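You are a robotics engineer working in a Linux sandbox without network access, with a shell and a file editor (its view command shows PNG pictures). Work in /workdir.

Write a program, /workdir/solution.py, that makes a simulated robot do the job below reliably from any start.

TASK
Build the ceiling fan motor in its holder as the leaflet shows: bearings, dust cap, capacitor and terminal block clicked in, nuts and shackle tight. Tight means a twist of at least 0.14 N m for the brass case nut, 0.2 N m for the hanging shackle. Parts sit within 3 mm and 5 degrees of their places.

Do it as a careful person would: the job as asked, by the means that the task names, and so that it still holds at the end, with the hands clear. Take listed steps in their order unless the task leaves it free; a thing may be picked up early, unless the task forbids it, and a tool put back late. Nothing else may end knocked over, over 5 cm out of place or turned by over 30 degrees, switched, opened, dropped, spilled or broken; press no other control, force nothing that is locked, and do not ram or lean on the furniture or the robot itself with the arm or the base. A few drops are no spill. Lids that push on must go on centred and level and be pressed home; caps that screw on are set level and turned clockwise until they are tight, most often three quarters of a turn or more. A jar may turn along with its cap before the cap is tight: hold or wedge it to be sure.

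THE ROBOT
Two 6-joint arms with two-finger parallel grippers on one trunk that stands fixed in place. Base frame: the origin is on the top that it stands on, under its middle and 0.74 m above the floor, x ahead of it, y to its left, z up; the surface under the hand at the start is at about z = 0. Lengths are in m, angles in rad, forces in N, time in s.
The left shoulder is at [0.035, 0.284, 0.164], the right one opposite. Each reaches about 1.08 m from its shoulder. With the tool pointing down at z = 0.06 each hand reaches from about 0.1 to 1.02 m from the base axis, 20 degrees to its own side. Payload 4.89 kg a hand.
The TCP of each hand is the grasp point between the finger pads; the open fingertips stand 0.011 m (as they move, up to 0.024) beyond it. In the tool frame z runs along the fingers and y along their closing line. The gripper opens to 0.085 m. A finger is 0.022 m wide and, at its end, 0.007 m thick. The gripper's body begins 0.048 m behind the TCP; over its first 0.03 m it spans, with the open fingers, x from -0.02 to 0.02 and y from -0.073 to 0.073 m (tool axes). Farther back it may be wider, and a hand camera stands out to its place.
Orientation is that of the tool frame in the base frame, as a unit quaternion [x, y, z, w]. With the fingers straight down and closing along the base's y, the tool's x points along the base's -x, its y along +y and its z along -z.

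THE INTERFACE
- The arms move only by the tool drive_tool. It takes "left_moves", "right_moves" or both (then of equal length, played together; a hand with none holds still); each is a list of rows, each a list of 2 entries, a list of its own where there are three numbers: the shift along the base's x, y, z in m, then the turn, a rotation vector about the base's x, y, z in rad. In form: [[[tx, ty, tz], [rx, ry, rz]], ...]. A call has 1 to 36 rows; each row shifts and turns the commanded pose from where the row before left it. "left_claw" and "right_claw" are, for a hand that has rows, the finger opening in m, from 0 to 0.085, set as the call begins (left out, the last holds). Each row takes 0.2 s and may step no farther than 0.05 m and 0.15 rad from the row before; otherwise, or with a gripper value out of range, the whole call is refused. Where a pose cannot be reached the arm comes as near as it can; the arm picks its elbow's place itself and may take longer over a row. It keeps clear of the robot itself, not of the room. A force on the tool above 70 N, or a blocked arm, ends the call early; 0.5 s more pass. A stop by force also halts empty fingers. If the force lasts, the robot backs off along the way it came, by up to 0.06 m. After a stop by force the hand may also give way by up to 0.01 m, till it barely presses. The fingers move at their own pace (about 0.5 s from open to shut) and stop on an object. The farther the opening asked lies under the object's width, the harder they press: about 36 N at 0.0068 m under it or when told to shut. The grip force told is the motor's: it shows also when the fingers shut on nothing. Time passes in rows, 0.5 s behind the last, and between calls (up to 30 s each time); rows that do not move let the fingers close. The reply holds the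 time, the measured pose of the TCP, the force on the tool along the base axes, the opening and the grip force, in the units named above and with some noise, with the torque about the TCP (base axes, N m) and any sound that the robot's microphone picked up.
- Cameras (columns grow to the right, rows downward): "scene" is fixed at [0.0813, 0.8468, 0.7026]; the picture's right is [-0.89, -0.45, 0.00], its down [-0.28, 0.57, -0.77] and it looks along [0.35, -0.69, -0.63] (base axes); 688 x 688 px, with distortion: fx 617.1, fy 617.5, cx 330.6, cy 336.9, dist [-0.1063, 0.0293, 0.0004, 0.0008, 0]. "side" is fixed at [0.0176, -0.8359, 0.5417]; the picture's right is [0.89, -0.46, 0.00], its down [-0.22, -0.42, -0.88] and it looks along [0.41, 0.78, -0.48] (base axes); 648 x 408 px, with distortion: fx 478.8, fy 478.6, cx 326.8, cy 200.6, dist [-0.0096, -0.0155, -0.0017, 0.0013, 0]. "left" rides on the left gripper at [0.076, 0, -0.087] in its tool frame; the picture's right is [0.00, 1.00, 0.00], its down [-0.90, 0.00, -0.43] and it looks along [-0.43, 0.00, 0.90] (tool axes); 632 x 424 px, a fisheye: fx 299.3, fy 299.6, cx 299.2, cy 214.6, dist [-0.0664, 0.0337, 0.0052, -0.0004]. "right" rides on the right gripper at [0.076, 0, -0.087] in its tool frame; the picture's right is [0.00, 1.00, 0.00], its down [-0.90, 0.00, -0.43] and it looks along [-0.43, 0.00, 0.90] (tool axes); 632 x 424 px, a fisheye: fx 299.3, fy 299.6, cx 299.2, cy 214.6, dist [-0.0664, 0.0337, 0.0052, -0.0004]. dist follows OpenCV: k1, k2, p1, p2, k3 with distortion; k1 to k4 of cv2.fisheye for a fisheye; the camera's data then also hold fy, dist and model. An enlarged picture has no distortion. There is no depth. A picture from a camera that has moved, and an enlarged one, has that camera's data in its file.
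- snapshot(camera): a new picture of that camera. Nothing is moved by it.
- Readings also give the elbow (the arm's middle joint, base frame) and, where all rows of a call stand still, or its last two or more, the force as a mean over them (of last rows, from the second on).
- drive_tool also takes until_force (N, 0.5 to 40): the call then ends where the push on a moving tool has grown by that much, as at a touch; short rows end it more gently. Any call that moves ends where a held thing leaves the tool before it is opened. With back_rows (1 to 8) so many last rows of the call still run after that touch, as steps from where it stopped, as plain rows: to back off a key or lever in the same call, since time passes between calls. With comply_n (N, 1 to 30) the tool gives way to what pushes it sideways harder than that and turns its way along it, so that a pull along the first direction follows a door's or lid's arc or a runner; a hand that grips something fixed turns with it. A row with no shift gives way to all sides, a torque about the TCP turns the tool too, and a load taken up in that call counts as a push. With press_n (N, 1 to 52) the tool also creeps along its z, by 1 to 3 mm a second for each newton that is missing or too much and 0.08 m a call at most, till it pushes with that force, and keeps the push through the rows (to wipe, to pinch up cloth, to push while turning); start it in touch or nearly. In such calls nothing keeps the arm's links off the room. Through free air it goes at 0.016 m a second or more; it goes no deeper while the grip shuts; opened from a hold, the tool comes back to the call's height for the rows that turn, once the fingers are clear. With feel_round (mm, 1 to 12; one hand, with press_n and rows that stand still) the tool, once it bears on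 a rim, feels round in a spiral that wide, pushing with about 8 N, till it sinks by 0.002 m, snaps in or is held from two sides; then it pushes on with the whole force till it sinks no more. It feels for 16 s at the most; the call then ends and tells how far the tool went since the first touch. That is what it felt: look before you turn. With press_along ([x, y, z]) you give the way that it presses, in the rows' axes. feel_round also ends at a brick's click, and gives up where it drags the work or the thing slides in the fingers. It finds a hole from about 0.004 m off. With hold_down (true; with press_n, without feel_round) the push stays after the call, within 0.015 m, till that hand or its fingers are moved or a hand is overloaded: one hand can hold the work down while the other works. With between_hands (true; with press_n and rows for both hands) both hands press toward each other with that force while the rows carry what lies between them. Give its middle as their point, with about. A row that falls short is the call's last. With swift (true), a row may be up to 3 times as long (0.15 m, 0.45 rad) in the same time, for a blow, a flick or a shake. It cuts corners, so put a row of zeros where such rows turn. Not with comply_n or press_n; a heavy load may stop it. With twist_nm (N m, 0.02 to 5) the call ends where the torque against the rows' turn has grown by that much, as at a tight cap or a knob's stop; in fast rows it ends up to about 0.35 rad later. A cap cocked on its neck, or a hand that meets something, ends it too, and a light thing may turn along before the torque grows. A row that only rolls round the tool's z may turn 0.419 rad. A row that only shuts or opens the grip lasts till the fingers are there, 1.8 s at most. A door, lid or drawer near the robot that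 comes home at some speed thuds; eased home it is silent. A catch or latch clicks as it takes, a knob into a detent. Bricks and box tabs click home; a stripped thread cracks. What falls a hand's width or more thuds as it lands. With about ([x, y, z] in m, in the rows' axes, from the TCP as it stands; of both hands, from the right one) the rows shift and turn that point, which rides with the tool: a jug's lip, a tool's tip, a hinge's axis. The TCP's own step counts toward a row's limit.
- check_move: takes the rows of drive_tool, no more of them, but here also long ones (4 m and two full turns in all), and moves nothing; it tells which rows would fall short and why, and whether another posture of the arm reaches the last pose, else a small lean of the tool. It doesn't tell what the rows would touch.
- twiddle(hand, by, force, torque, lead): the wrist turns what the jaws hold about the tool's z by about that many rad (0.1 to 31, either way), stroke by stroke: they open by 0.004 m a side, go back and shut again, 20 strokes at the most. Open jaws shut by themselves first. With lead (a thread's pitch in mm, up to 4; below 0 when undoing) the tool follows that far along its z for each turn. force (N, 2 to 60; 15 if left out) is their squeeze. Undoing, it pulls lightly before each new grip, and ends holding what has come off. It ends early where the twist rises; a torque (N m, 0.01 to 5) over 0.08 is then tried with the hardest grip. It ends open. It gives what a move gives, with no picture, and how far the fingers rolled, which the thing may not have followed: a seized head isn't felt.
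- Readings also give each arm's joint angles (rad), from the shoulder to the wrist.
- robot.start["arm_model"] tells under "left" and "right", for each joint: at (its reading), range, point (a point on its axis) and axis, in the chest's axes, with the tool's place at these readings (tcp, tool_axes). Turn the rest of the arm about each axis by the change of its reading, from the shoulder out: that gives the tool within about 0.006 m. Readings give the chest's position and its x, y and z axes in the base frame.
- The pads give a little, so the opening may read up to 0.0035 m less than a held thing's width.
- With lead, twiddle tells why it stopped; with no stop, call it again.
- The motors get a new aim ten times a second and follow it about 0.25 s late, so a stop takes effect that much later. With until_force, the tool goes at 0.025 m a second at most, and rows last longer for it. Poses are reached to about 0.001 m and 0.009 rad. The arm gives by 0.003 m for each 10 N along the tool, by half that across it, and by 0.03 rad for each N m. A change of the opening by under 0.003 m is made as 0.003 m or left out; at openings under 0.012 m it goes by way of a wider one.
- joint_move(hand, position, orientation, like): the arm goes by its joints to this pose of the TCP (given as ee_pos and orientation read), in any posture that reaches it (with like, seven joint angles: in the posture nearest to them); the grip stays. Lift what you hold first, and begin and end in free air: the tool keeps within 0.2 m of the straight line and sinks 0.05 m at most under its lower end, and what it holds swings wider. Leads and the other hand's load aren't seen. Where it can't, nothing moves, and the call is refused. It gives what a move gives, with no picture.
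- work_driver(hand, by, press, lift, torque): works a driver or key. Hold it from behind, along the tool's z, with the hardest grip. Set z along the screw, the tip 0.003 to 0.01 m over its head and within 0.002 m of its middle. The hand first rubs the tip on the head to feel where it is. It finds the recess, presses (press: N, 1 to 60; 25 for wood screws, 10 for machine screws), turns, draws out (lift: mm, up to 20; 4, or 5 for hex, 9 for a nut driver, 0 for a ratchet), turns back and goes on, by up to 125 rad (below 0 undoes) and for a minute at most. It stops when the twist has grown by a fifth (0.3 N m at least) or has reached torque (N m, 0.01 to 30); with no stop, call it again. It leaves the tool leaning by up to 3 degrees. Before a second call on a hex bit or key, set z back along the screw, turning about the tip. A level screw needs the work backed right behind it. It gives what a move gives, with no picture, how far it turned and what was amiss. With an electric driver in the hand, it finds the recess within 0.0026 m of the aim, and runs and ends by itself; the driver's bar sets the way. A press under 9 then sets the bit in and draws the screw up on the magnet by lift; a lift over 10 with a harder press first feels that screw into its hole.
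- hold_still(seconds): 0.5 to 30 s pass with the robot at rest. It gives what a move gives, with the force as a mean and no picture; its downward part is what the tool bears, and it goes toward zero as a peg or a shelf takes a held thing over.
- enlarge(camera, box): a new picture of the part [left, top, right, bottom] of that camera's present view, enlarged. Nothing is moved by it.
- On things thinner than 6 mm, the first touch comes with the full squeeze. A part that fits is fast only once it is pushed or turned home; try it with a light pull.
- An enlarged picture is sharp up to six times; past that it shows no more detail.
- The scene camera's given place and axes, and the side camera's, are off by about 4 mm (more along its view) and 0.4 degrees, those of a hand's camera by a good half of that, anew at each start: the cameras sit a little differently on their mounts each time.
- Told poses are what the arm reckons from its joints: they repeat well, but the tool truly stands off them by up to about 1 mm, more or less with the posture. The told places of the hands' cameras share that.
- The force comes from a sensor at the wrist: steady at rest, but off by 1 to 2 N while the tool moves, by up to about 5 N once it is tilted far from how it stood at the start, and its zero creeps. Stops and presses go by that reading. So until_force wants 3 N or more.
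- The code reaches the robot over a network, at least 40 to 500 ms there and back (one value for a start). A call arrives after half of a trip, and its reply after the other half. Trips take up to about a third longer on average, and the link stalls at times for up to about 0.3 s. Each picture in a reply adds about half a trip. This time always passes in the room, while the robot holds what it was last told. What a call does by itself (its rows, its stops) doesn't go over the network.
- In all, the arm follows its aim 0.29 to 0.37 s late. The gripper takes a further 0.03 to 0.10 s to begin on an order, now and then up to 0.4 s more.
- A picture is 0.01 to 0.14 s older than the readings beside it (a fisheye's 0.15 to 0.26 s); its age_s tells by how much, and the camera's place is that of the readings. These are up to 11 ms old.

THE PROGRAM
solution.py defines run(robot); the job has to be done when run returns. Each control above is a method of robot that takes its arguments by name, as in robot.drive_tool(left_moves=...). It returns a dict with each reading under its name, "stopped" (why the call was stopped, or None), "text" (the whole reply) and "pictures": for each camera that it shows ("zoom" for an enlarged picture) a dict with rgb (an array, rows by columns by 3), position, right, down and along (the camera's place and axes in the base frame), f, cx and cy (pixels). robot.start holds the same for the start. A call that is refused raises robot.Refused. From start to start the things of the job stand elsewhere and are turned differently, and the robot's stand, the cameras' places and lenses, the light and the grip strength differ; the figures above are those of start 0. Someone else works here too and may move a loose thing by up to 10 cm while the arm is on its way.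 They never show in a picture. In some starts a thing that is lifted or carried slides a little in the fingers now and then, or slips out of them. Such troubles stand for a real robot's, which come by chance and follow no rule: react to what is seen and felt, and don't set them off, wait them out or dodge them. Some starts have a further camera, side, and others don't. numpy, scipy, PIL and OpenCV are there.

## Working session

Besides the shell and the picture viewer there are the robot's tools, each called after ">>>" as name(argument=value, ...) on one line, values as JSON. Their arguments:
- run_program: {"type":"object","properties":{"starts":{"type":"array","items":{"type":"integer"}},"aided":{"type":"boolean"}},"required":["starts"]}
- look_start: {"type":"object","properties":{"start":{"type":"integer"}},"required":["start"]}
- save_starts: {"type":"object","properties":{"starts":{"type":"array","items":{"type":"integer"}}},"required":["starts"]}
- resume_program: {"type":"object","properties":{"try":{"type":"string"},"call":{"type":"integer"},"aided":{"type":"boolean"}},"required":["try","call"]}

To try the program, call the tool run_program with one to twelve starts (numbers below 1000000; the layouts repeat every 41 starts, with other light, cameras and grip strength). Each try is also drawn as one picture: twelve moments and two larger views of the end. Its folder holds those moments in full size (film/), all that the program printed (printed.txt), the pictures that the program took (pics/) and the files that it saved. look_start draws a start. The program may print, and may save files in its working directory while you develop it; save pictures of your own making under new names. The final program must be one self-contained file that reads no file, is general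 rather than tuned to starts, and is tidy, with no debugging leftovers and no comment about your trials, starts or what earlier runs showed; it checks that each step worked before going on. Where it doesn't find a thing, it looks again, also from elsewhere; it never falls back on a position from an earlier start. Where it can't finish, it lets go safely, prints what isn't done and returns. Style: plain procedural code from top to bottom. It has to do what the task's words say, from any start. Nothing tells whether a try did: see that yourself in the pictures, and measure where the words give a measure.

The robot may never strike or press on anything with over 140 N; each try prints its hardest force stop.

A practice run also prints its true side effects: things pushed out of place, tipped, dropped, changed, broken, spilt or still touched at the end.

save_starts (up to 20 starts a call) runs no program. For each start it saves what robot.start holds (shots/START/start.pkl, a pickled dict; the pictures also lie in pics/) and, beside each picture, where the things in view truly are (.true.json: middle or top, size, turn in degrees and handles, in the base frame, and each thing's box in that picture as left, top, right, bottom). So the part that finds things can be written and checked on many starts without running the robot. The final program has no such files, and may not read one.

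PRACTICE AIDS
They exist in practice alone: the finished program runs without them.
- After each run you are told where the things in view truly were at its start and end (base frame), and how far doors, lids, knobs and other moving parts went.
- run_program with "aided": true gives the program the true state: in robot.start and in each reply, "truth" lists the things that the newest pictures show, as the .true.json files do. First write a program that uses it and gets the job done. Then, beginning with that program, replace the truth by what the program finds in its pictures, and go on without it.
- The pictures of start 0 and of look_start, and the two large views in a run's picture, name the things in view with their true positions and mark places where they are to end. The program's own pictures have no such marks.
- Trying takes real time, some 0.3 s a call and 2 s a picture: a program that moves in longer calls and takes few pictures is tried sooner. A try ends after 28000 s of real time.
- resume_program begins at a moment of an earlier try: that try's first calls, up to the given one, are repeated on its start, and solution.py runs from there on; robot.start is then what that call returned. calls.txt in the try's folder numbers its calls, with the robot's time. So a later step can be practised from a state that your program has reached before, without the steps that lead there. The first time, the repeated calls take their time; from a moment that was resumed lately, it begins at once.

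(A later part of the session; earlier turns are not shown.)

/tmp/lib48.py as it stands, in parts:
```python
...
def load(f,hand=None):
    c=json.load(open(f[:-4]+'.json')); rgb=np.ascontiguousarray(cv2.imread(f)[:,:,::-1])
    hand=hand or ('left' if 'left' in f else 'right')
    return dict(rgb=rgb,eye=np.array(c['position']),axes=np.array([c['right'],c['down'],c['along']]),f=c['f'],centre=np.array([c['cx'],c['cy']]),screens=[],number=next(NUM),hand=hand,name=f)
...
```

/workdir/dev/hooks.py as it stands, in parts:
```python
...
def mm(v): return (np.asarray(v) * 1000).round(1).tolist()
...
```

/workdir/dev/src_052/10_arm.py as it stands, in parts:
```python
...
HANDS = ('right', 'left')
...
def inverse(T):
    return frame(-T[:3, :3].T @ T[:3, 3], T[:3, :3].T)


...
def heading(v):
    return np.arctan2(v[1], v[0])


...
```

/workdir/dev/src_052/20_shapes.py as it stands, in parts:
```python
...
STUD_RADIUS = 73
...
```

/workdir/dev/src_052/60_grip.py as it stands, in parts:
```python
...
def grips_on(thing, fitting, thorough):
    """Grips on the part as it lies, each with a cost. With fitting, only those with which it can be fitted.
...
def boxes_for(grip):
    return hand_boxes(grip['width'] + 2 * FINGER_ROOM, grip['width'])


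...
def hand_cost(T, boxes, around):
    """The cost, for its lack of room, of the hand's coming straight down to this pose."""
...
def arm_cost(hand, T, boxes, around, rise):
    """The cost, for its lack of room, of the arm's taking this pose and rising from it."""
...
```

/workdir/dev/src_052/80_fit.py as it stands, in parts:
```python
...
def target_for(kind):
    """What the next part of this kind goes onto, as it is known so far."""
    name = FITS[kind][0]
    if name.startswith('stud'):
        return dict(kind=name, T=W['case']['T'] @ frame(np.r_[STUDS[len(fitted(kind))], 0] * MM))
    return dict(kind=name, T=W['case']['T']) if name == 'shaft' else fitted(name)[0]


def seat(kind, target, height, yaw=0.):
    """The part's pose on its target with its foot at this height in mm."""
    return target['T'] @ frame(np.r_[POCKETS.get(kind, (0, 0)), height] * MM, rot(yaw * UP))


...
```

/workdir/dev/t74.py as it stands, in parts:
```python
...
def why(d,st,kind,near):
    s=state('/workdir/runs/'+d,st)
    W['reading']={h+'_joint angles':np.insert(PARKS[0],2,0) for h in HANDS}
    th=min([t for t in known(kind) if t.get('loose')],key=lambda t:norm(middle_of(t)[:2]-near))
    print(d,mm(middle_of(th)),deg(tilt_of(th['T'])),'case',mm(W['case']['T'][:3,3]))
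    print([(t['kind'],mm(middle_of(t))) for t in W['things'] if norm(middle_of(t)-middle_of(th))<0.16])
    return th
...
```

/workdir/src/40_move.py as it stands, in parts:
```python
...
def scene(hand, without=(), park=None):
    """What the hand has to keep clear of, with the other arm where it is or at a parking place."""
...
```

```bash
cd /workdir && cat src/50_look.py
```

```text
# ---------------------------------------------------------------- looking round

SEARCH_ORDER = [['cover'], ['canopy'], ['stator'], ['rotor ring'], ['carrier plate'],
                ['blue bearing', 'red bearing', 'dust cap'], ['washer'],
                ['capacitor', 'shackle', 'terminal block', 'sleeve', 'spacer', 'nut']]
KEYED = ('cover', 'carrier plate', 'terminal block', 'shackle')
PIECE_OF = {'shaft': ('stator',), 'stud': ('case',), 'stud in washer': ('case', 'washer')}
BRASS = ('nut', 'spacer')
REVERSIBLE = ('red bearing', 'blue bearing', 'spacer', 'sleeve', 'washer')


def begin(robot):
    W.clear()
    W.update(robot=robot, reading=robot.start, shapes=build_shapes(), things=[], held={}, bench={}, aim={}, lens={},
             pictured={}, misread={}, mount={}, offset={}, parked={}, last_seen=np.zeros(3), heard=False, upset=False,
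             misses=[], awkward=[], perches=[], layers={}, taken=0, surroundings=np.array([[2., 0, 0]]), wall=0.64)
    for hand in HANDS:
        W['misread'][hand], W['mount'][hand], W['offset'][hand], W['parked'][hand] = [], np.eye(4), np.zeros(3), None
        W['lens'][hand] = (robot.start if hand in robot.start['pictures'] else call('snapshot', camera=hand))['pictures'][hand]
        note_camera(hand, W['lens'][hand])


def measure_bench(hand, pics):
    tone = np.vstack([tones(pic['rgb'][::4, ::4]).reshape(-1, 3) for pic in pics])
    W['bench'][hand] = np.median(tone[(tone[:, 1] > 0.1) & (tone[:, 2] > 0.1)], 0)
    W['layers'].clear()


def from_above(hand, x, y):
    """A wide picture of the bench round this place, in a list that is empty if the hand cannot get there."""
    leans = (0.35, 0.55, 0.15) if x < 0.33 else (0., 0.2, 0.4)
    poses = [view_pose(downward(np.pi + yaw, lean), np.array([x - 0.07 * (lean == 0), y, z]), 0, 0)
             for z in (0.41, 0.37) for yaw in (0, 0.5, -0.5) for lean in leans]
    return [photo(hand, (x, y, 0), 0.2)] if first_free(hand, poses) else []


def spot_case(hand):
    """Finds the case roughly."""
    for x, y in ((0.36, -0.03), (0.42, 0.1), (0.42, -0.15)):
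        for pic in from_above(hand, x, y):
            measure_bench(hand, [pic])
            W.pop('case', None)
            for thing in find(['case'], [pic], []):
                if thing['score'] > 0.45:
                    return dict(thing, T=frame(thing['T'][:3, 3] * (1, 1, 0), rot(heading(thing['T'][:3, 0]) * UP)))
    raise Trouble('the case is nowhere to be seen')


def find_holder():
    """Finds the case in its holder, and measures on it the cameras' mounts and how the two arms' readings differ."""
    cases = {}
    for hand in HANDS:
        if W['aim'][hand][0, 3] > 0.5:
            glide(hand, shifted(W['aim'][hand], (0.5 - W['aim'][hand][0, 3], 0, 0.02)), 0.03)
    for hand in HANDS:
        make_way(hand, 1)
        W['case'] = spot_case(hand)
        W['surroundings'], W['wall'] = surroundings(), W['case']['T'][0, 3] + WALL
        middle, pics = W['case']['T'][:3, 3] + 0.03 * UP, []
        for height, yaw in ((0.21, 0), (0.1, 0), (0.1, 2.2), (0.1, -2.2), (0.21, -1.6), (0.21, 1.6)):
            if first_free(hand, [frame(middle + height * UP, downward(np.pi + yaw * share)) for share in (1, 0.8, 0.6, 0.4)]):
                pics.append(photo(hand, middle, 0.092))
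        if len(pics) < 4:
            raise Trouble(f'the {hand} hand cannot get round the case')
        cases[hand] = measure_mount(hand, pics)
    middle = np.mean([T[:3, 3] for T in cases.values()], 0) * [1, 1, 0]
    for hand in HANDS:
        W['offset'][hand] = W['offset'][hand] + middle - cases[hand][:3, 3]
        W['aim'][hand] = shifted(W['aim'][hand], middle - cases[hand][:3, 3])
    W['case']['T'] = frame(middle, rot(np.mean([heading(T[:3, 0]) for T in cases.values()]) * UP))
    W['things'] = [W['case'], dict(kind='holder', T=W['case']['T'])]
    W['surroundings'], W['wall'] = surroundings(), middle[0] + WALL


def survey_places():
    """Each hand's places for pictures from above that together show the whole bench."""
    x, y, _ = W['case']['T'][:3, 3]
    return [(hand, ahead, y + columns[i]) for hand, columns in (('left', (0.05, 0.3)), ('right', (-0.17, -0.4)))
            for ahead, i in ((0.22, 0), (x + 0.15, 0), (x + 0.2, 1), (0.27, 1))]


def survey_pictures():
    pics = []
    for hand in HANDS[::-1]:
        make_way(hand, 1)
        taken = [pic for place in survey_places() if place[0] == hand for pic in from_above(*place)]
        measure_bench(hand, taken)
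        pics += taken
    return pics


def note_stand(stator):
    """Notes the wooden stand that a stator hides beneath it."""
    W['things'] = [thing for thing in W['things'] if thing['kind'] != 'stand']
    W['things'].append(dict(kind='stand', T=frame(stator['T'][:3, 3] * (1, 1, 0))))


def add_found(wanted, pics):
    """Looks for the wanted kinds in the pictures and notes them as loose parts."""
    for group in SEARCH_ORDER:
        if group == ['washer'] and not known('tray'):
            washers = find(['washer'] * 2, pics, W['things'])
            W['things'] += find(['tray'], pics, W['things'] + washers) + find(['stand'], pics, W['things'])
            if known('stator') and not known('stand'):
                note_stand(known('stator')[0])
        W['things'] += [dict(thing, loose=True) for thing in find([kind for kind in wanted if kind in group], pics, W['things'])]


def known(kind):
    return [thing for thing in W['things'] if thing['kind'] == kind]


def forget(thing):
    W['things'] = [other for other in W['things'] if other is not thing]


def screened(pic, thing):
    """The picture, with the other things that hide some of this one noted as its screens."""
    points, screens = thinned(cloud_of(thing), 60), pic['screens'][:1]
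    for other in W['things']:
        near = norm(middle_of(other) - middle_of(thing)) < form_of(other)['size'] + form_of(thing)['size'] + 0.06
        if near and other is not thing and other['kind'] not in PIECE_OF.get(thing['kind'], ()):
            faces = moved(other['T'], form_of(other)['faces'])
            if hidden(pic['eye'], points + 0.001 * UP, faces).mean() > 0.03:
                screens = screens + [faces]
    return dict(pic, screens=screens)


def unobstructed(eye, thing):
    """The share of the thing that no other thing hides from there."""
    points, share = thinned(cloud_of(thing), 30) + 0.002 * UP, 1.
    line = np.linspace(middle_of(thing), eye, 12)
    for other in W['things']:
        if other is not thing and norm(line - middle_of(other)).min() < form_of(other)['size'] + form_of(thing)['size']:
            share -= hidden(moved(inverse(other['T']), eye), moved(inverse(other['T']), points), form_of(other)['faces']).mean()
    return share


def hand_costs(point):
    """How far it goes against the grain to use each hand at this point."""
    return {hand: 3 * max(0., point[1] * MIRROR[hand][1] + 0.03) + 0.15 * (W['parked'][hand] is not None) for hand in HANDS}


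def close_ups(thing, size):
    """Two pictures of the thing from near by, from directions that differ."""
    point, boxes, costs = middle_of(thing), hand_boxes(0.085), hand_costs(middle_of(thing))
    options = []
    for side, park, yaw in product(HANDS, range(len(PARKS)), np.arange(12) * np.pi / 6):
        away = abs(rotvec(downward(yaw) @ tool(side)[:3, :3].T)[2])
        away += 8 * abs(thing['T'][:3, 2] @ level(yaw + np.pi / 2)) ** 2 * (thing['kind'] == 'capacitor')
        cost = costs[side] + 0.3 * (W['parked'][OTHER[side]] != park) + 0.1 * away
        for lean, far in product((0, 0.3, 0.55, 0.8), (0, 0.07, 0.14)):
            slants = (lean * 0.6 - 0.08, lean * 0.3 + 0.5)
            options += [(cost + lean + 12 * far + extra, side, park, yaw, lean, far, np.add(slants, shift))
                        for extra, shift in ((0, (0, 0)), (0.7, (0.3, 0.2)), (0.7, (0, -0.2)))]
    arounds = {(side, park): scene(side, park=park) for side in HANDS for park in range(len(PARKS))}
    best = (np.inf,)
    for cost, side, park, yaw, lean, far, slants in sorted(options, key=lambda option: option[0]):
        if cost > best[0]:
            break
        poses = [view_pose(downward(yaw, lean), point, 0.185 + 0.8 * size + far, slant) for slant in slants]
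        around = arounds[side, park]
        if all(arm_room(side, T, boxes, around) is not None and room_at(T, boxes, around) > 0.02 for T in poses):
            cost += 2 * sum(1 - unobstructed(moved(T, CAMERA_AT), thing) for T in poses)
            best = min(best, (cost, side, park, poses), key=lambda item: item[0])
    if best[0] == np.inf:
        raise Trouble(f"no view of the {thing['kind']}")
    _, side, park, poses = best
    make_way(side, park)
    pics = []
    for T in poses:
        travel(side, T, claw=0.085)
        pics.append(photo(side, point, size))
    return pics


def leaning_axes(kind):
    """All ways a part may lie or lean, some 15 degrees apart."""
    tips = [np.zeros(3)] + [level(a * 2 * np.pi / n) * angle for angle, n in ((0.27, 6), (0.55, 12), (0.8, 12)) for a in range(n)]
    kept, round_part = [], kind not in ('shackle', 'terminal block', 'carrier plate')
    ways = KINDS[kind][3] + [(ON_SIDE, 360, 0)] * (kind == 'canopy')
    for i, tip in enumerate(tips if round_part else tips[:7]):
        for way, period, _ in ways if round_part or i == 0 else ways[:1]:
            for R in rest_axes(way, period):
                R = rot(tip) @ R
                nearest = max((abs(R[:, 2] @ K[:, 2]) if kind in REVERSIBLE else R[:, 2] @ K[:, 2] for K in kept), default=0)
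                if not round_part or nearest < 0.975:
                    kept.append(R)
    return kept


def best_pose(kind, axes, middle, pics, reach, tries):
    """The best match in the pictures of a part with one of these axes, round the middle: (score, pose)."""
    form = W['shapes']['mirroring washer' if kind == 'washer' else kind]
    poses = [frame(middle - R @ form['middle'], R) for R in axes]
    best, coarse = (-1, None), 2.5 if form['size'] > 0.04 and len(axes) > 3 else 1
    for _, T in search(form, poses, pics, reach, 0.8 * coarse * MM, np.arange(-14, 15, 2) * MM)[:tries]:
        for scale in sorted({coarse, 1}, reverse=True):
            T = search(form, [T], pics, 2 * scale * MM, 0.5 * scale * MM, np.arange(-3, 4) * scale * MM)[0][1]
            T = fit(form, T, pics, (2, 2, 2, 6, 6, 6), reaches=scale * np.array([1.5, 1, 0.7, 0.5, 0.35, 0.25]))
        best = max(best, (match(form, T, pics), T), key=lambda item: item[0])
    return best


def strays(kind, pics):
    """Matches for a part that leans or lies on top of things, at places where the pictures agree that its paint gathers."""
    spread, (x, y, _) = KINDS[kind][1] * MM, on_level(pics[0], np.array(pics[0]['rgb'].shape[:2]) / 2, 0)
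    grid = np.moveaxis(np.mgrid[x - 0.24:x + 0.24:0.003, y - 0.26:y + 0.26:0.003, 0.008:0.14:0.018], 0, -1)
    cue = np.sort([map_coordinates(paint_cue(kind, pic, open_view(pic, [], False))[0], (project(pic, grid).T[::-1] - 1.5) / 4,
                                   order=1).T for pic in pics], 0)[:2].mean(0)
    small, span = W['shapes'][kind]['size'] < 0.04, int(spread / 0.002) + 3
    peaks = (cue == maximum_filter(cue, (span, span, 5 if small else 1))) & (cue > 0.02)
    spots, axes, found = grid[peaks][np.argsort(-cue[peaks])], leaning_axes(kind), []
    for spot in [spot for spot in spots if within_reach(kind, spot, 0.15)][:24 if small else 8]:
        views = [pic for pic in pics if in_view(pic, spot, 20)]
        if len(views) > 1:
            score, T = best_pose(kind, axes, spot, views, 0.004 + spread, 3)
            found.append(dict(kind=kind, T=T, score=score))
    return found


def lay_flat(thing, pics):
    """Puts a part that was measured as lying nearly flat on something exactly so."""
    form, T = form_of(thing), thing['T']
    ups = [rot(way)[2] * sign for way, _, _ in KINDS[thing['kind']][3] for sign in (1, -1)]
    if thing['kind'] not in KEYED and len(ups) > 2:
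        ups.append(unit(T[2, :3] * (1, 1, 0)))
    up = max(ups, key=lambda up: up @ T[2, :3])
    if up @ T[2, :3] > np.cos(0.07):
        T = turned(T, swing(T[:3, :3] @ up, UP), middle_of(thing))
        low = (form['cloud'] @ up).min() + T[2, 3]
        others = [other for other in W['things'] if other is not thing]
        drop = min((z - low for z in supports(middle_of(thing), others)), key=abs)
        T = shifted(T, drop * UP * (abs(drop) < 0.0025))
        thing['T'] = fit(form, T, pics, (1, 1, 0.02, 0.02, 0.02, 2), reaches=(0.7, 0.5, 0.35, 0.25))


def turned_to_marks(marks, T, pics, span):
    """The pose turned about its own axis, by up to span degrees, to where the pictures show its holes or studs."""
    form = W['shapes'][marks]
    poses = [T @ frame(R=rot(angle * UP)) for angle in np.radians(np.arange(-span, span + 0.1, 0.5))]
    T = max(poses, key=lambda T: sum(match_map(form, T, pic, shrink_for(pic, T, 0.7 * MM), 0)[0, 0] for pic in pics))
    return fit(form, T, pics, (0.01, 0.01, 0.01, 0.01, 0.01, 1), T[:3, :3], reaches=(0.7, 0.5, 0.35))


def red_end_first(T, pics):
    """The capacitor's pose, or that pose end for end, whichever has its red end where the pictures show it."""
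    form = W['shapes']['capacitor']

    def merit(T):
        redness = 0
        for pic in pics:
            uv, paint, area = painted(form, T, pic, 2000)
            red = paint == list(PAINTS).index('copper')
            if red.any():
                redness += slide_sum(layer(pic, 1, 'copper'), uv[red], area[red, None], 1, 0)[0, 0] - 0.5 * area[red].sum()
        return match(form, T, pics) + redness / (20 * MM) ** 2

    return max((T, fit(form, T @ frame(38 * MM * UP, rot(ON_HEAD)), pics, (1, 1, 1, 2, 2, 2))), key=merit)


def sort_brass(thing, found):
    """Nuts and the spacer look alike from afar. Puts right what is noted of the others, now that this one is found."""
    others = [other for other in W['things'] if other.get('loose') and other['kind'] in BRASS and other is not thing]
    twins = [other for other in others if norm(middle_of(other) - middle_of(found)) < 0.008]
    doubles = [other for other in others if other['kind'] == found['kind'] != thing['kind'] and not other.get('sure')]
    for twin in twins:
        forget(twin)
    if doubles and not twins:
        min(doubles, key=lambda other: other['score'])['kind'] = thing['kind']


def inspect(thing):
    """Measures a loose part's pose, and its kind, from near by. Tells whether it was there."""
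    kind, middle, small = thing['kind'], middle_of(thing), form_of(thing)['size'] < 0.04
    pics = close_ups(thing, form_of(thing)['size'] + 0.016)
    pics = [screened(pic, thing) if small else pic for pic in pics]
    axes = [rot([0, 0, yaw]) @ thing['T'][:3, :3] for yaw in (0, -0.15, 0.15)]
    score, T = best_pose(kind, axes, middle, pics, 0.01, 2)
    if score < (0.72 if small else 0.6):
        for other in BRASS if kind in BRASS and not fitted('spacer') else (kind,):
            rival = best_pose(other, leaning_axes(other), middle, pics, 0.012, 6)
            if rival[0] > score + 0.02:
                (score, T), kind = rival, other
    if kind == 'dust cap':
        turned_over = best_pose(kind, [T[:3, :3] @ rot(ON_HEAD)], middle, pics, 0.01, 2)
        score, T = max((score, T), turned_over, key=lambda item: item[0] - 0.12 * item[1][2, 2])
    found = dict(kind=kind, T=red_end_first(T, pics) if kind == 'capacitor' else T, score=score, sure=True)
    foreign = past_tape(middle_of(found)) > 0.015
    if score < (0.65 if foreign else 0.55 if kind == 'washer' else 0.42) or cloud_of(found)[:, 2].min() < -0.005:
        return False
    if kind in BRASS:
        sort_brass(thing, found)
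    if foreign:
        W['surroundings'] = W['surroundings'][norm((W['surroundings'] - middle_of(found))[:, :2]) > 0.09]
    thing.update(found)
    lay_flat(thing, pics)
    if kind == 'cover':
        thing['T'] = turned_to_marks('holes', thing['T'], pics, 60)
    if kind == 'stator' and ON_STAND / 2 < thing['T'][2, 3] < 2 * ON_STAND and tilt_of(thing['T']) < 0.1:
        note_stand(thing)
    for tray in known('tray') if kind == 'washer' else ():
        across, _, height = moved(inverse(tray['T']), middle_of(thing)) / MM - (RAIL, 0, 0)
        if abs(across) < 8 and 18 < height < 24:
            tray['T'] = tray['T'] @ frame((across * MM, 0, 0))
            W['perches'].append(middle_of(thing) - 0.001 * UP)
    return True


def place_over(spot):
    """The hand and the place for a picture from above that shows the spot."""
    return min(HANDS, key=hand_costs(spot).get), max(spot[0], 0.22), spot[1]


def look_near(thing, spot):
    """Forgets where a part was that has dropped or been moved, and looks for it round the spot."""
    forget(thing)
    W['last_seen'], (hand, x, y) = spot, place_over(spot)
    make_way(hand, 1)
    pics = from_above(hand, x, y)
    for found in find([thing['kind']], pics, W['things']) if pics else ():
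        log('found near', found['kind'], round(found['score'], 2), mm(middle_of(found)))
        W['things'] += [dict(found, loose=True, chosen=1)] * (found['score'] > 0.5)


def confirmed(thing, kind):
    """Inspects a part, and looks for it if it is not there. Tells whether it is there and of this kind."""
    if not inspect(thing):
        look_near(thing, middle_of(thing))
        return False
    return thing['kind'] == kind


def accounted_for(thing):
    """Tells whether another small part is known to be where this one seems to be."""
    return any(other is not thing and norm(middle_of(other) - middle_of(thing)) < 0.35 * form_of(other)['size'] < 0.014
               for other in W['things'])


def sightings(kind):
    """Matches for a part from all over the bench, from where it was last seen outwards. The doubtful ones come last."""
    near, doubtful = W['last_seen'], []
    places = sorted(survey_places(), key=lambda place: norm(near[:2] - place[1:]))
    for hand, x, y in [place_over(near)] + places:
        make_way(hand, 1)
        pics = [pic for ahead, aside in ((0, 0), (0.07, 0.06), (0.07, -0.06)) for pic in from_above(hand, x + ahead, y + aside)]
        for thing in sorted(find([kind], pics, W['things']) + strays(kind, pics) if pics else [], key=lambda thing: -thing['score']):
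            if thing['score'] > 0.5 and not accounted_for(thing):
                yield thing
            elif thing['score'] > 0.3 and not accounted_for(thing):
                doubtful.append(thing)
    yield from sorted(doubtful, key=lambda thing: -thing['score'])[:12]


def locate(kind):
    """A loose part of this kind, measured from near by. If none is where it was, the bench is searched again."""
    for thing in known('spacer') if kind == 'nut' else ():
        thing['kind'] = 'nut' if thing['loose'] else 'spacer'
    for _ in range(4):
        loose = [thing for thing in known(kind) if thing.get('loose')]
        if loose:
            thing = max(loose, key=lambda thing: thing['score'] + (thing['T'][2, 2] > 0.95) + thing.get('chosen', 0))
            if confirmed(thing, kind):
                return thing
    tried = []
    for thing in sightings(kind):
        if all(norm(middle_of(thing) - spot) > 0.008 for spot in tried):
            log('found again', kind, round(thing['score'], 2), mm(middle_of(thing)), deg(tilt_of(thing['T'])))
            tried.append(middle_of(thing))
            thing['loose'] = True
            W['things'].append(thing)
            if not inspect(thing) or accounted_for(thing):
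                forget(thing)
            elif thing['kind'] == kind:
                return thing
    raise Lost(f'the {kind} cannot be found')
```

```bash
cd /workdir && cat dev/sim.py && cat dev/t74.py && ls dev/t7*.py && cat dev/t76.py; nproc
```

```text
"""Kinematic simulation of the whole program with perfect perception, on random layouts."""
exec(open('/workdir/dev/lib.py').read())
import traceback
DEV=dict(n=0); OUT=[]; S={}
def log(*a):
    if a[0]=='TROUBLE':
        OUT.append(f"!{S['part']}:{a[1]}")
        pickle.dump(dict(W={k:v for k,v in W.items() if k not in('shapes','robot')},S=S),open(f"/tmp/stuck_{S['seed']}_{len(OUT)}.pkl",'wb'))
    if a[0]=='move': OUT.append(f"mv({a[1]})")
    if a[0]=='plan': S['hands']+=a[1][0][0]
    if a[0]=='press pose' and a[3]<0.9: OUT.append(f"press {S['part']} {a[1:]}")
    if os.environ.get('V'): print(*a)
def checkpoint(n): pass
_route=route
def route(hand,A,B,boxes,around,load=None):
    t=time.time(); r=_route(hand,A,B,boxes,around,load); S['route']=max(S.get('route',0),time.time()-t)
    if r is None: S['fail']=(hand,A,B,boxes,around,load)
    return r
def reading():
    r=dict(text='',stopped=None)
    for h in HANDS:
        T=S[h]; q=joints_for(h,T)
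        if q is None: OUT.append(f"UNREACH {S['part']} {mm(T[:3,3])}"); q=S[h+'q']
        S[h+'q']=q
        r.update({h+'_ee_pos':T[:3,3].copy(),h+'_orientation':Rotation.from_matrix(T[:3,:3]).as_quat(),h+'_joint angles':np.insert(q,2,0),h+'_width':S[h+'w'],h+'_grasp_force':30,h+'_ft_force':[0,0,0],h+'_torque':[0,0,0.25*(S['rolled']>8)*(S[h+'w']<0.021)]})
    return r
def call(name,**a):
    for h in HANDS:
        if h+'_claw' in a: S[h+'w']=max(a[h+'_claw'],S['solid']*(h==S.get('worker')))
        for t,r in a.get(h+'_moves',()):
            roll_=norm(np.cross(r,S[h][:3,2]))<0.01
            if norm(np.array(t))>0.05 or norm(np.array(r))>(0.419 if roll_ else 0.15): OUT.append(f"ROW {S['part']} {np.round(t,3)} {np.round(r,2)}")
            S[h]=shifted(turned(S[h],np.array(r,float)),np.array(t,float)); S['rows']+=1
            if 'twist_nm' in a: S['rolled']+=norm(np.array(r))
            if joints_for(h,S[h]) is None: OUT.append(f"unreach {S['part']} {mm(S[h][:3,3])}"); break
    W['reading']=reading(); return W['reading']
def photo(hand,p,size): return dict(eye=moved(S[hand],CAMERA_AT),hand=hand)
def measure_bench(*a): pass
def find(wanted,pics,things): return [dict(S['things'][0],score=.8)] if wanted==['case'] else []
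def measure_mount(h,pics): OUT.extend([f'cal{len(pics)}']*(len(pics)<6)); return S['things'][0]['T']
def add_found(wanted,pics): OUT.extend([f'survey{len(pics)}']*(len(pics)<8)); W['things']+=[dict(t) for t in S['things'][2:]]
def inspect(t): close_ups(t,form_of(t)['size']+0.016); return True
def measure(t,pics,rises=0): return .8
def look_again(*a): pass
def look_in_hand(*a): return False
def holding(h): pass
def gripping(*a): return True
def shut_on(h,k,w): w=w['width']; S.update(solid=w,worker=h,rolled=0); set_fingers(h,0); S['solid']=w*(k in THREADS)
def lower(hand,T,force=5,step=0.002):
    z=0.004*(force<4.5); glide(hand,shifted(T,z*UP),step); return z
def slide_on(hand,kind,target,yaw):
    z=FITS[kind][4]; glide(hand,carrying(hand,seat(kind,target,z,yaw)),0.004); return z-0.01
_make_fast=make_fast
def make_fast(h,t): _make_fast(h,t); S['solid']=0
_wind_up=wind_up
def wind_up(h,room): _wind_up(h,min(room,2.4)); OUT.extend([f'room{room:.1f}']*(room<2.6)); return .3
def layout(seed):
    rng=np.random.default_rng(seed); base=pickle.load(open(f'/workdir/dev/found{seed%13}.pkl','rb'))
    if seed<13: th=base
    else:
        c=np.array([rng.choice([.315,.365]),rng.choice([.03,-.02,-.07,-.12]),0]); d=c-base[0]['T'][:3,3]
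        th=[dict(t,T=shifted(t['T'],d)) for t in base if t['kind'] in('case','holder','tray','washer','cover','stand','stator')]
        th.sort(key=lambda t:{'case':0,'holder':1}.get(t['kind'],2)); W['case']=th[0]
        for t in base:
            k=t['kind']
            if k in [x['kind'] for x in th] and k!='nut' or k not in GRIPS: continue
            way={'nut':ON_SIDE,'capacitor':ON_SIDE,'shackle':ON_SIDE}.get(k,UPRIGHT)
            if k in('spacer','sleeve') and rng.random()<.35: way=ON_SIDE
            if k in('nut','shackle','capacitor') and rng.random()<.1: way=UPRIGHT if k!='nut' or rng.random()<.5 else ON_HEAD
            while 1:
                p=np.array([rng.uniform(.09,.65),c[1]+rng.uniform(-.5,.42),0]); n=dict(kind=k,T=resting(k,rot(rng.uniform(0,6.3)*UP)@rot(way),p),score=.8)
                if SH[k]['size']<.04 and p[1]>c[1] and rng.random()<.7: continue
                cl=cloud_of(n)[:,:2]; r=SH[k]['size']
                if not within_reach(k,p+(r,0,0)) or not within_reach(k,p+(r,r,0)) or not within_reach(k,p+(r,-r,0)) or min(norm(p[:2]-b) for b in((.06,.42),(.06,-.42),(0,0)))<.11+r: continue
                if all(cKDTree(cloud_of(o)[:,:2]).query(cl)[0].min()>.004 and overlap(n,o)<.05 and norm((middle_of(o)-p)[:2])>.7*form_of(o)['size'] for o in th): break
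            th.append(n)
    for t in th:
        if t['kind'] in GRIPS: t['loose']=True
    tr=[t for t in th if t['kind']=='tray'][0]; ws=[t for t in th if t['kind']=='washer']; tr['T']=tr['T']@frame((np.mean([moved(inverse(tr['T']),middle_of(w))[0] for w in ws])-.0032,0,0))
    st=[t for t in th if t['kind']=='stator'][0]
    if not any(t['kind']=='stand' for t in th): st['T'][2,3]=.0043; th.append(dict(kind='stand',T=frame(st['T'][:3,3]*(1,1,0))))
    return th
def simulate(seed):
    OUT.clear(); t0=time.time(); th=layout(seed)
    S.clear(); S.update(seed=seed,things=th,rows=0,rolled=0,solid=0,part='survey',hands='',leftw=.085,rightw=.085,left=frame((.525,.2,.33),downward(np.pi)),right=frame((.528,-.19,.29),downward(np.pi)))
    W.clear(); W.update(shapes=SH,things=[],held={},aim={h:S[h] for h in HANDS},pictured={},misread={h:[np.zeros(3)] for h in HANDS},offset={h:np.zeros(3) for h in HANDS},parked={h:None for h in HANDS},last_seen=np.zeros(3),heard=False,misses=[],awkward=[],perches=[],surroundings=np.array([[2.,0,0]]),wall=.64,layers={},taken=0,reading=reading())
    slow=0
    try:
        W['upset']=False; persist(2,survey)
        for i,k in enumerate(PARTS):
            S['part']=k; t1=time.time()
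            try: persist(3,fit_part,k)
            except (Lost,Trouble) as e:
                OUT.append(f'GAVEUP {k}'); W['held'].clear(); S['solid']=0
                c=[t for t in known(k) if t.get('loose')]; t=min(c,key=lambda t:t.get('chosen',0)) if c else dict(kind=k)
                if not c: W['things'].append(t)
                t.update(T=seat(k,target_for(k),FITS[k][5]),loose=False)
            slow=max(slow,time.time()-t1)
        S['part']='end'; persist(2,withdraw)
    except (Lost,Trouble) as e: OUT.append(f'FATAL {e}')
    except Exception: OUT.append(traceback.format_exc())
    out=[o for i,o in enumerate(OUT) if i==0 or o!=OUT[i-1] and not(o.startswith('unreach') and OUT[i-1].startswith('unreach'))]
    mv=[o[3:6] for o in out if o.startswith('mv')]
    print(seed,mm(th[0]['T'][:2,3]),f"{time.time()-t0:.0f}s/{slow:.0f}",S['hands'],'mv:'+','.join(mv),' | '.join(o for o in out if not o.startswith('mv'))[:int(os.environ.get('N',500))],flush=True)
if __name__=='__main__':
    for a in sys.argv[1:]:
        a=list(map(int,a.split('-')))
        for s in range(a[0],a[-1]+1): simulate(s)
exec(open('/workdir/dev/lib.py').read())
def log(*a): print(*a)
def why(d,st,kind,near):
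    s=state('/workdir/runs/'+d,st)
    W['reading']={h+'_joint angles':np.insert(PARKS[0],2,0) for h in HANDS}
    th=min([t for t in known(kind) if t.get('loose')],key=lambda t:norm(middle_of(t)[:2]-near))
    print(d,mm(middle_of(th)),deg(tilt_of(th['T'])),'case',mm(W['case']['T'][:3,3]))
    print([(t['kind'],mm(middle_of(t))) for t in W['things'] if norm(middle_of(t)-middle_of(th))<0.16])
    return th
if __name__=='__main__':
  for d,st,near in (('053_start26','0313',(0.42,-0.5)),('053_start24','0317',(0.438,-0.4))):
    th=why(d,st,'washer',near)
    for t in known('tray'): print('tray',np.round(t['T'],4), mm(moved(inverse(t['T']),middle_of(th))))
    target=target_for('washer'); print(plan_fit(th,target) is not None)
    gs=grips_on(th,True,False); print(len(gs)); around=scene('right',[th],0)
    own=np.float32(thinned(form_of(th)['cloud'], 1500).T)
    rows=[]
    for g in gs:
        T=g['T']@g['G']; b=boxes_for(g)
        rows.append((room_at(T,b,around,most=0.01),g['lean'],round(float(np.degrees(heading(T[:3,1])))),round(hand_cost(T,b,around),2),round(arm_cost('right',T,b,around,0.03),2),mm(moved(T,box_corners(b[:2]))[...,2].min())))
    for r in sorted(rows,reverse=True)[:12]: print(mm(r[0]),r[1:])
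dev/t7.py
dev/t70.py
dev/t71.py
dev/t72.py
dev/t73.py
dev/t74.py
dev/t75.py
dev/t76.py
exec(open('/workdir/dev/t74.py').read().split("if __name__")[0])
th=why('053_start20','0527','nut',(0.21,0.03)); print(np.round(th['T'],3))
own=np.float32(thinned(form_of(th)['cloud'], 1500).T)
for thorough in (False,True):
  gs=grips_on(th,False,thorough); rows=[]
  for hand in HANDS:
    around=scene(hand,[th],1)
    for g in gs:
        T=g['T']@g['G']; b=boxes_for(g)
        rows.append((round(float(room_at(T,b,around,most=0.01))*1000,1),hand,g['lean'],mm(g['width']),np.round(T[:3,2],2),round(hand_cost(T,b,around),2),round(arm_cost(hand,T,b,around,0.03),2),mm(hand_gap(g['G'],hand_boxes(g['width'] + 2 * FINGER_ROOM, g['width'] + 0.003),own,0.002))))
  for r in sorted(rows,key=lambda r:-r[0])[:10]: print(r)
  print()
2
```

```bash
cd /workdir && cat dev/t75.py; grep -n "STUDS\b" src/20_shapes.py | head -3; grep -n "def within_reach" -A14 src/35_find.py; cat dev/lib.py | head -40; grep -n "WALL\|BENCH_SIDES\|LEAFLET" src/20_shapes.py src/35_find.py
```

```text
exec(open('/workdir/dev/t74.py').read().split("if __name__")[0])
th=why('053_start26','0313','washer',(0.42,-0.5))
target=target_for('washer'); print(mm(target['T'][:3,3]))
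gs=[g for g in grips_on(th,True,False) if abs(heading(g['G'][:3,1]))<0.01 and g['T'][2,2]>0]
for hand in HANDS:
  around=scene(hand,[th],0)
  for g in gs:
    b=boxes_for(g); out=[]
    for yaw in yaws_for('washer'):
        T=seat('washer',target,56,yaw)@g['G']
        h=hand_cost(T,b,around)
        if h<np.inf: out.append((int(round(np.degrees(heading(T[:3,0])))),round(float(h),2),round(float(arm_cost(hand,T,b,around,0.09)),2)))
    print(hand,g['lean'],out)
g=[g for g in gs if g['lean']==0][0]; b=boxes_for(g); around=scene('right',[th],0)
for yaw in yaws_for('washer'):
    T=seat('washer',target,56,yaw)@g['G']
    if hand_cost(T,b,around)<9:
      for z in (0,0.09):
        P=shifted(T,z*UP); q=joints_for('right',P)
        if q is None: print(deg(heading(T[:3,0])),'no q'); continue
        balls=arm_at('right',q)[1]; others=around['balls']
        print(deg(heading(T[:3,0])),z,np.round(q,2),mm(own_gap(P,balls,b)),mm(ball_gap(balls[4:],others)),mm((around['tree'].query(balls[20:, :3], distance_upper_bound=0.1)[0] - balls[20:, 3]).min()))
80:STUDS = [level(a)[:2] * STUD_RADIUS for a in np.radians([0, 120, 240])]
105:    case += [stud(x, y) for x, y in STUDS]
129:        'studs': ([stud(x, y) for x, y in STUDS], 1),
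112:def within_reach(kind, spot, past=0.015):
113-    if kind == 'case':
114-        return 0.2 < spot[0] < 0.55 and abs(spot[1]) < 0.25
115-    x, y, _ = spot - W['case']['T'][:3, 3]
116-    return spot[0] > 0.03 and x < (LEAFLET_FOOT if abs(y) < LEAFLET_HALF - 0.01 else WALL) and y > BENCH_SIDES[0] and past_tape(spot) < past
117-
118-
119-def paint_cue(kind, pic, mask):
120-    """How thickly the kind's paint gathers round each pixel of the mask, and over how many pixels that is taken."""
121-    paint, spread, _, _ = KINDS[kind]
122-    sigma = spread * MM * pic['f'] / pic['eye'][2] / 4
123-    share = cv2.resize(layer(pic, 2, paint)[64:-64, 64:-64, 0], mask.shape, interpolation=cv2.INTER_AREA) * mask
124-    cue = cv2.GaussianBlur(share, (0, 0), sigma, borderType=cv2.BORDER_CONSTANT)
125-    if spread < 10:
126-        cue -= 1.5 * cv2.GaussianBlur(share, (0, 0), 3 * sigma)
import os; os.environ["OPENBLAS_NUM_THREADS"]="1"; import cv2; cv2.setNumThreads(1)
import glob, json, time, os, sys, pickle
for f in sorted(glob.glob('/workdir/src/*.py')): exec(compile(open(f).read(), f, 'exec'))
W['shapes']=SH=build_shapes(); W['bench']={}; W['layers']={}; import itertools; NUM=itertools.count(100000)
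def load(f,hand=None):
    c=json.load(open(f[:-4]+'.json')); rgb=np.ascontiguousarray(cv2.imread(f)[:,:,::-1])
    hand=hand or ('left' if 'left' in f else 'right')
    return dict(rgb=rgb,eye=np.array(c['position']),axes=np.array([c['right'],c['down'],c['along']]),f=c['f'],centre=np.array([c['cx'],c['cy']]),screens=[],number=next(NUM),hand=hand,name=f)
def overlay(form,T,pic,size=420,crop=True):
    _,uv,n,l=outline(form,T,pic,3000)
    c=project(pic,moved(T,form['middle'])); r=form['size']*1.15*pic['f']/norm(moved(T,form['middle'])-pic['eye'])
    if not crop: c=np.array([316,316.]); r=316
    k=size/2/r; im=cv2.warpAffine(pic['rgb'][:,:,::-1].copy(),np.array([[k,0,size/2-k*c[0]],[0,k,size/2-k*c[1]]]),(size,size),flags=2)
    im=(255*(im/255.)**.75).astype(np.uint8)
    for p in (uv-c)*k+size/2: cv2.circle(im,(int(p[0]*8),int(p[1]*8)),6,(0,255,0),-1,cv2.LINE_AA,3)
    return im
def sheet(ims,cols):
    ims=list(ims)
    while len(ims)%cols: ims.append(0*ims[0])
    cv2.imwrite('/workdir/dev/m.png',np.vstack([np.hstack(ims[i:i+cols]) for i in range(0,len(ims),cols)]))
def label(im,t): cv2.putText(im,t,(2,12),0,.42,(0,255,255),1); return im
sys.path.insert(0,'/workdir/dev')
from truth import truth
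NAMES={'bright rotor ring':'rotor ring','rewound stator':'stator','brass spacer':'spacer','small copper-brown cover':'cover','case washer':'washer','blue carrier plate':'carrier plate','black rubber sleeve':'sleeve','copper-brown canopy':'canopy','red-sealed bearing':'red bearing','brass case nut':'nut','blue-sealed bearing':'blue bearing','steel dust cap':'dust cap'}
def survey_dir(s): return '/workdir/runs/007_start0' if s==0 else f'/workdir/runs/008_start{s}'
def lp(d,n):
    p=pickle.load(open(f'{d}/p{n:03d}.pkl','rb')); p['rgb']=np.ascontiguousarray(cv2.imread(f'{d}/p{n:03d}.jpg')[:,:,::-1]); p['number']=next(NUM); W['bench'].update(p['bench']); return p
def state(d,name=''):
    s=pickle.load(open(sorted(glob.glob(f'{d}/state_*{name}*.pkl'))[-1],'rb')); W.update(s['W']); return s
def mm(v): return (np.asarray(v)*1000).round(1).tolist()
def deg(v): return np.degrees(v).round(1).tolist()
src/35_find.py:33:BENCH_SIDES = (-0.53, 0.44)
src/35_find.py:34:LEAFLET_FOOT, LEAFLET_TOP, LEAFLET_HALF = 0.165, (0.329, 0.265), 0.215
src/35_find.py:35:WALL = 0.36
src/35_find.py:77:        solids.append(W['case']['T'][:3, 3] + [(x, y, z) for x, z in ((LEAFLET_FOOT, 0), LEAFLET_TOP, (WALL, 0))
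src/35_find.py:78:                                               for y in (-LEAFLET_HALF, LEAFLET_HALF)])
src/35_find.py:109:    return spot[1] - W['case']['T'][1, 3] - BENCH_SIDES[1]
src/35_find.py:116:    return spot[0] > 0.03 and x < (LEAFLET_FOOT if abs(y) < LEAFLET_HALF - 0.01 else WALL) and y > BENCH_SIDES[0] and past_tape(spot) < past
```

```bash
cd /workdir && for d in runs/05[1-3]_start*; do python3 - "$d" <<'E'
import sys,glob,pickle,numpy as np
d=sys.argv[1]
f=sorted(glob.glob(d+'/state_*.pkl'))
if f:
    s=pickle.load(open(f[0],'rb'))
    w=s.get('W',s)
    print(d,np.round(w['case']['T'][:2,3],3),round(float(np.degrees(np.arctan2(w['case']['T'][1,0],w['case']['T'][0,0]))),1))
E
done; ls shots | head -50
```

```text
runs/051_start41 [0.365 0.03 ] 0.1
runs/051_start42 [ 0.366 -0.02 ] -0.1
runs/051_start43 [ 0.365 -0.02 ] -0.1
runs/051_start44 [ 0.365 -0.019] -0.0
runs/051_start45 [ 0.314 -0.071] 0.1
runs/051_start46 [ 0.365 -0.121] -0.0
runs/051_start47 [ 0.315 -0.12 ] 0.2
runs/051_start48 [ 0.365 -0.02 ] -0.0
runs/051_start49 [ 0.364 -0.12 ] -0.0
runs/051_start50 [0.314 0.03 ] 0.1
runs/051_start51 [ 0.314 -0.02 ] 0.0
runs/051_start53 [ 0.364 -0.02 ] -0.2
runs/052_start41 [0.365 0.03 ] 0.1
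runs/052_start43 [ 0.365 -0.02 ] -0.2
runs/052_start44 [ 0.365 -0.019] -0.1
runs/052_start45 [ 0.314 -0.071] 0.1
runs/052_start46 [ 0.365 -0.121] 0.0
runs/052_start47 [ 0.315 -0.12 ] 0.2
runs/052_start48 [ 0.365 -0.02 ] -0.0
runs/052_start49 [ 0.364 -0.12 ] -0.0
runs/052_start50 [0.314 0.03 ] 0.0
runs/052_start54 [ 0.365 -0.02 ] -0.1
runs/052_start55 [ 0.365 -0.02 ] 0.0
runs/052_start59 [ 0.365 -0.02 ] 0.2
runs/053_start20 [0.314 0.03 ] -0.0
runs/053_start21 [ 0.365 -0.02 ] 0.1
runs/053_start22 [ 0.364 -0.07 ] 0.2
runs/053_start23 [0.364 0.03 ] -0.2
runs/053_start24 [ 0.364 -0.021] 0.3
runs/053_start25 [ 0.366 -0.02 ] -0.1
runs/053_start26 [ 0.364 -0.219] 0.0
runs/053_start27 [ 0.365 -0.02 ] -0.2
runs/053_start28 [ 0.365 -0.02 ] -0.1
runs/053_start29 [ 0.365 -0.119] -0.0
runs/053_start30 [ 0.365 -0.12 ] 0.0
runs/053_start31 [ 0.365 -0.019] 0.1
0
1
10
11
12
13
14
15
16
17
18
19
2
3
4
5
6
7
8
9
```

```bash
cd /workdir && cat > dev/t77.py <<'E'
exec(open('/workdir/dev/t74.py').read().split("if __name__")[0])
th=why('053_start26','0313','washer',(0.42,-0.5))
target=target_for('washer'); print(mm(target['T'][:3,3]), STUD_RADIUS)
gs=[g for g in grips_on(th,True,False) if abs(heading(g['G'][:3,1]))<0.01 and g['T'][2,2]>0]
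for low in (56,58.5,60):
 for hand in HANDS:
  around=scene(hand,[th],0)
  for g in gs:
    b=boxes_for(g); out=[]
    for yaw in np.radians(np.arange(0,360,5)):
        T=seat('washer',target,low,yaw)@g['G']
        h=hand_cost(T,b,around)
        if h<np.inf: out.append((int(round(np.degrees(heading(T[:3,0])))),round(float(h),2),round(float(arm_cost(hand,T,b,around,0.09)),2)))
    print(low,hand,g['lean'],mm(inverse(g['G'])[:3,3]),out)
E
python3 dev/t77.py | cut -c1-330; sed -n 76,108p src/20_shapes.py
```

```text
053_start26 [419.8, -501.1, 20.0] 0.0 case [363.6, -218.8, 0.0]
[('blue bearing', [557.2, -558.1, 5.5]), ('tray', [419.7, -548.4, 10.5]), ('washer', [419.8, -501.1, 20.0]), ('washer', [425.9, -594.1, 20.9]), ('washer', [423.0, -548.2, 20.9]), ('stand', [402.4, -392.7, 8.0])]
[436.6, -218.7, -0.2] 73
56 right -10 [-3.8, 0.0, 22.5] [(-5, 0.98, inf), (0, 0.66, inf), (5, 0.99, inf)]
56 right 0 [-4.0, -0.0, 20.0] [(-10, 2.0, 0.2), (-5, 0.91, 0.93), (0, 0.63, inf), (5, 0.91, inf), (10, 1.86, inf)]
56 right 10 [-4.2, -0.0, 21.0] []
56 right 20 [-4.3, -0.0, 21.9] []
56 left -10 [-3.8, 0.0, 22.5] [(-5, 0.98, 0.0), (0, 0.66, 0.0), (5, 0.99, 0.0)]
56 left 0 [-4.0, -0.0, 20.0] [(-10, 2.0, 0.0), (-5, 0.91, 0.0), (0, 0.63, 0.0), (5, 0.91, 0.0), (10, 1.86, 0.0)]
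56 left 10 [-4.2, -0.0, 21.0] []
56 left 20 [-4.3, -0.0, 21.9] []
58.5 right -10 [-3.8, 0.0, 22.5] [(-10, 1.57, 0.38), (-5, 0.96, inf), (0, 0.68, inf), (5, 0.92, inf), (10, 1.39, inf)]
58.5 right 0 [-4.0, -0.0, 20.0] [(-10, 1.98, 0.2), (-5, 0.91, 0.93), (0, 0.63, inf), (5, 0.91, inf), (10, 1.86, inf)]
58.5 right 10 [-4.2, -0.0, 21.0] []
58.5 right 20 [-4.3, -0.0, 21.9] []
58.5 left -10 [-3.8, 0.0, 22.5] [(-10, 1.57, 0.0), (-5, 0.96, 0.0), (0, 0.68, 0.0), (5, 0.92, 0.0), (10, 1.39, 0.0)]
58.5 left 0 [-4.0, -0.0, 20.0] [(-10, 1.98, 0.0), (-5, 0.91, 0.0), (0, 0.63, 0.0), (5, 0.91, 0.0), (10, 1.86, 0.0)]
58.5 left 10 [-4.2, -0.0, 21.0] []
58.5 left 20 [-4.3, -0.0, 21.9] []
60 right -10 [-3.8, 0.0, 22.5] [(-15, 1.08, 0.09), (-10, 0.83, 0.38), (-5, 0.55, inf), (0, 0.48, inf), (5, 0.53, inf), (10, 0.75, inf), (15, 1.0, inf)]
60 right 0 [-4.0, -0.0, 20.0] [(-10, 1.98, 0.2), (-5, 0.91, 0.93), (0, 0.63, inf), (5, 0.91, inf), (10, 1.86, inf)]
60 right 10 [-4.2, -0.0, 21.0] []
60 right 20 [-4.3, -0.0, 21.9] [(175, 1.74, 0.0), (-180, 1.34, 0.0), (-175, 1.54, 0.0), (-170, 2.12, 0.0)]
60 left -10 [-3.8, 0.0, 22.5] [(-15, 1.08, 0.0), (-10, 0.83, 0.0), (-5, 0.55, 0.0), (0, 0.48, 0.0), (5, 0.53, 0.0), (10, 0.75, 0.0), (15, 1.0, 0.0)]
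60 left 0 [-4.0, -0.0, 20.0] [(-10, 1.98, 0.0), (-5, 0.91, 0.0), (0, 0.63, 0.0), (5, 0.91, 0.0), (10, 1.86, 0.0)]
60 left 10 [-4.2, -0.0, 21.0] []
60 left 20 [-4.3, -0.0, 21.9] [(175, 1.74, 0.0), (-180, 1.34, 0.0), (-175, 1.54, 0.0), (-170, 2.12, 0.0)]
          'metal': ((-0.75, 1.2), (-0.45, -0.05), (-0.55, -0.07)),
          'wood': ((-1.0, 0.6), (-0.09, 0.1), (-0.11, 0.17))}

STUD_RADIUS = 73
STUDS = [level(a)[:2] * STUD_RADIUS for a in np.radians([0, 120, 240])]
FLANGE, STUD_TOP = 44, 64
RAIL, WASHER_PITCH = 3.2, 46


def bearing(bore, seal, outer, height, paint):
    return [lathe((bore + 0.7, 0, 'steel'), (seal[0], 0, paint), (seal[1], 0, 'steel'), (outer - 0.4, 0, 'any'),
                  (outer, 0.4), (outer, height - 0.4), (outer - 0.4, height, 'steel'), (seal[1], height, paint),
                  (seal[0], height, 'steel'), (bore + 0.7, height, 'any'), (bore, height - 0.7), (bore, 0.7))]


def stud(x, y, foot=FLANGE):
    return lathe((0, foot, 'any'), (2.5, foot), (2.5, STUD_TOP - 1.6), (1.5, STUD_TOP), (0, STUD_TOP), at=(x, y, 0), sides=16)


def washer(z, paint='steel'):
    return lathe((3.2, 0, paint), (7.7, 0, 'any'), (8, 0.3), (8, 1.7), (7.7, 2, paint), (3.2, 2, 'any'), (2.9, 1.7), (2.9, 0.3),
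                 at=(0, 0, z))


def build_shapes():
    across = (np.pi / 2, 0, 0)
    case = [lathe((0, 12, 'any'), (50, 12), (62, 41), (80, 41), (80, 43), (79, FLANGE, 'iron'), (66, FLANGE, 'metal'),
                  (61.5, FLANGE, 'any'), (60.3, 42.8), (60.3, 34), (53.3, 34, 'iron'), (38, 16), (20.8, 16, 'any'), (20.8, 27),
                  (17.3, 27), (16.1, 25.9), (16.1, 21), (10.8, 21), (10.8, 16), (0, 16), sides=64)]
    case += [stud(x, y) for x, y in STUDS]
    upper_shaft = [(7.4, 72), (4.9, 72), (4.9, 139.5), (5, 139.6), (5, 152.5), (4, 155.5), (0, 155.5)]
    pocket = [brick(-34.1, -32.1, -17.3, 17.3, 3, 7.8, 'navy'), brick(-15.9, -13.9, -17.3, 17.3, 3, 7.8, 'navy'),
              brick(-32.1, -15.9, -17.3, -15.3, 3, 7.8, 'navy'), brick(-32.1, -15.9, 15.3, 17.3, 3, 7.8, 'navy')]
```

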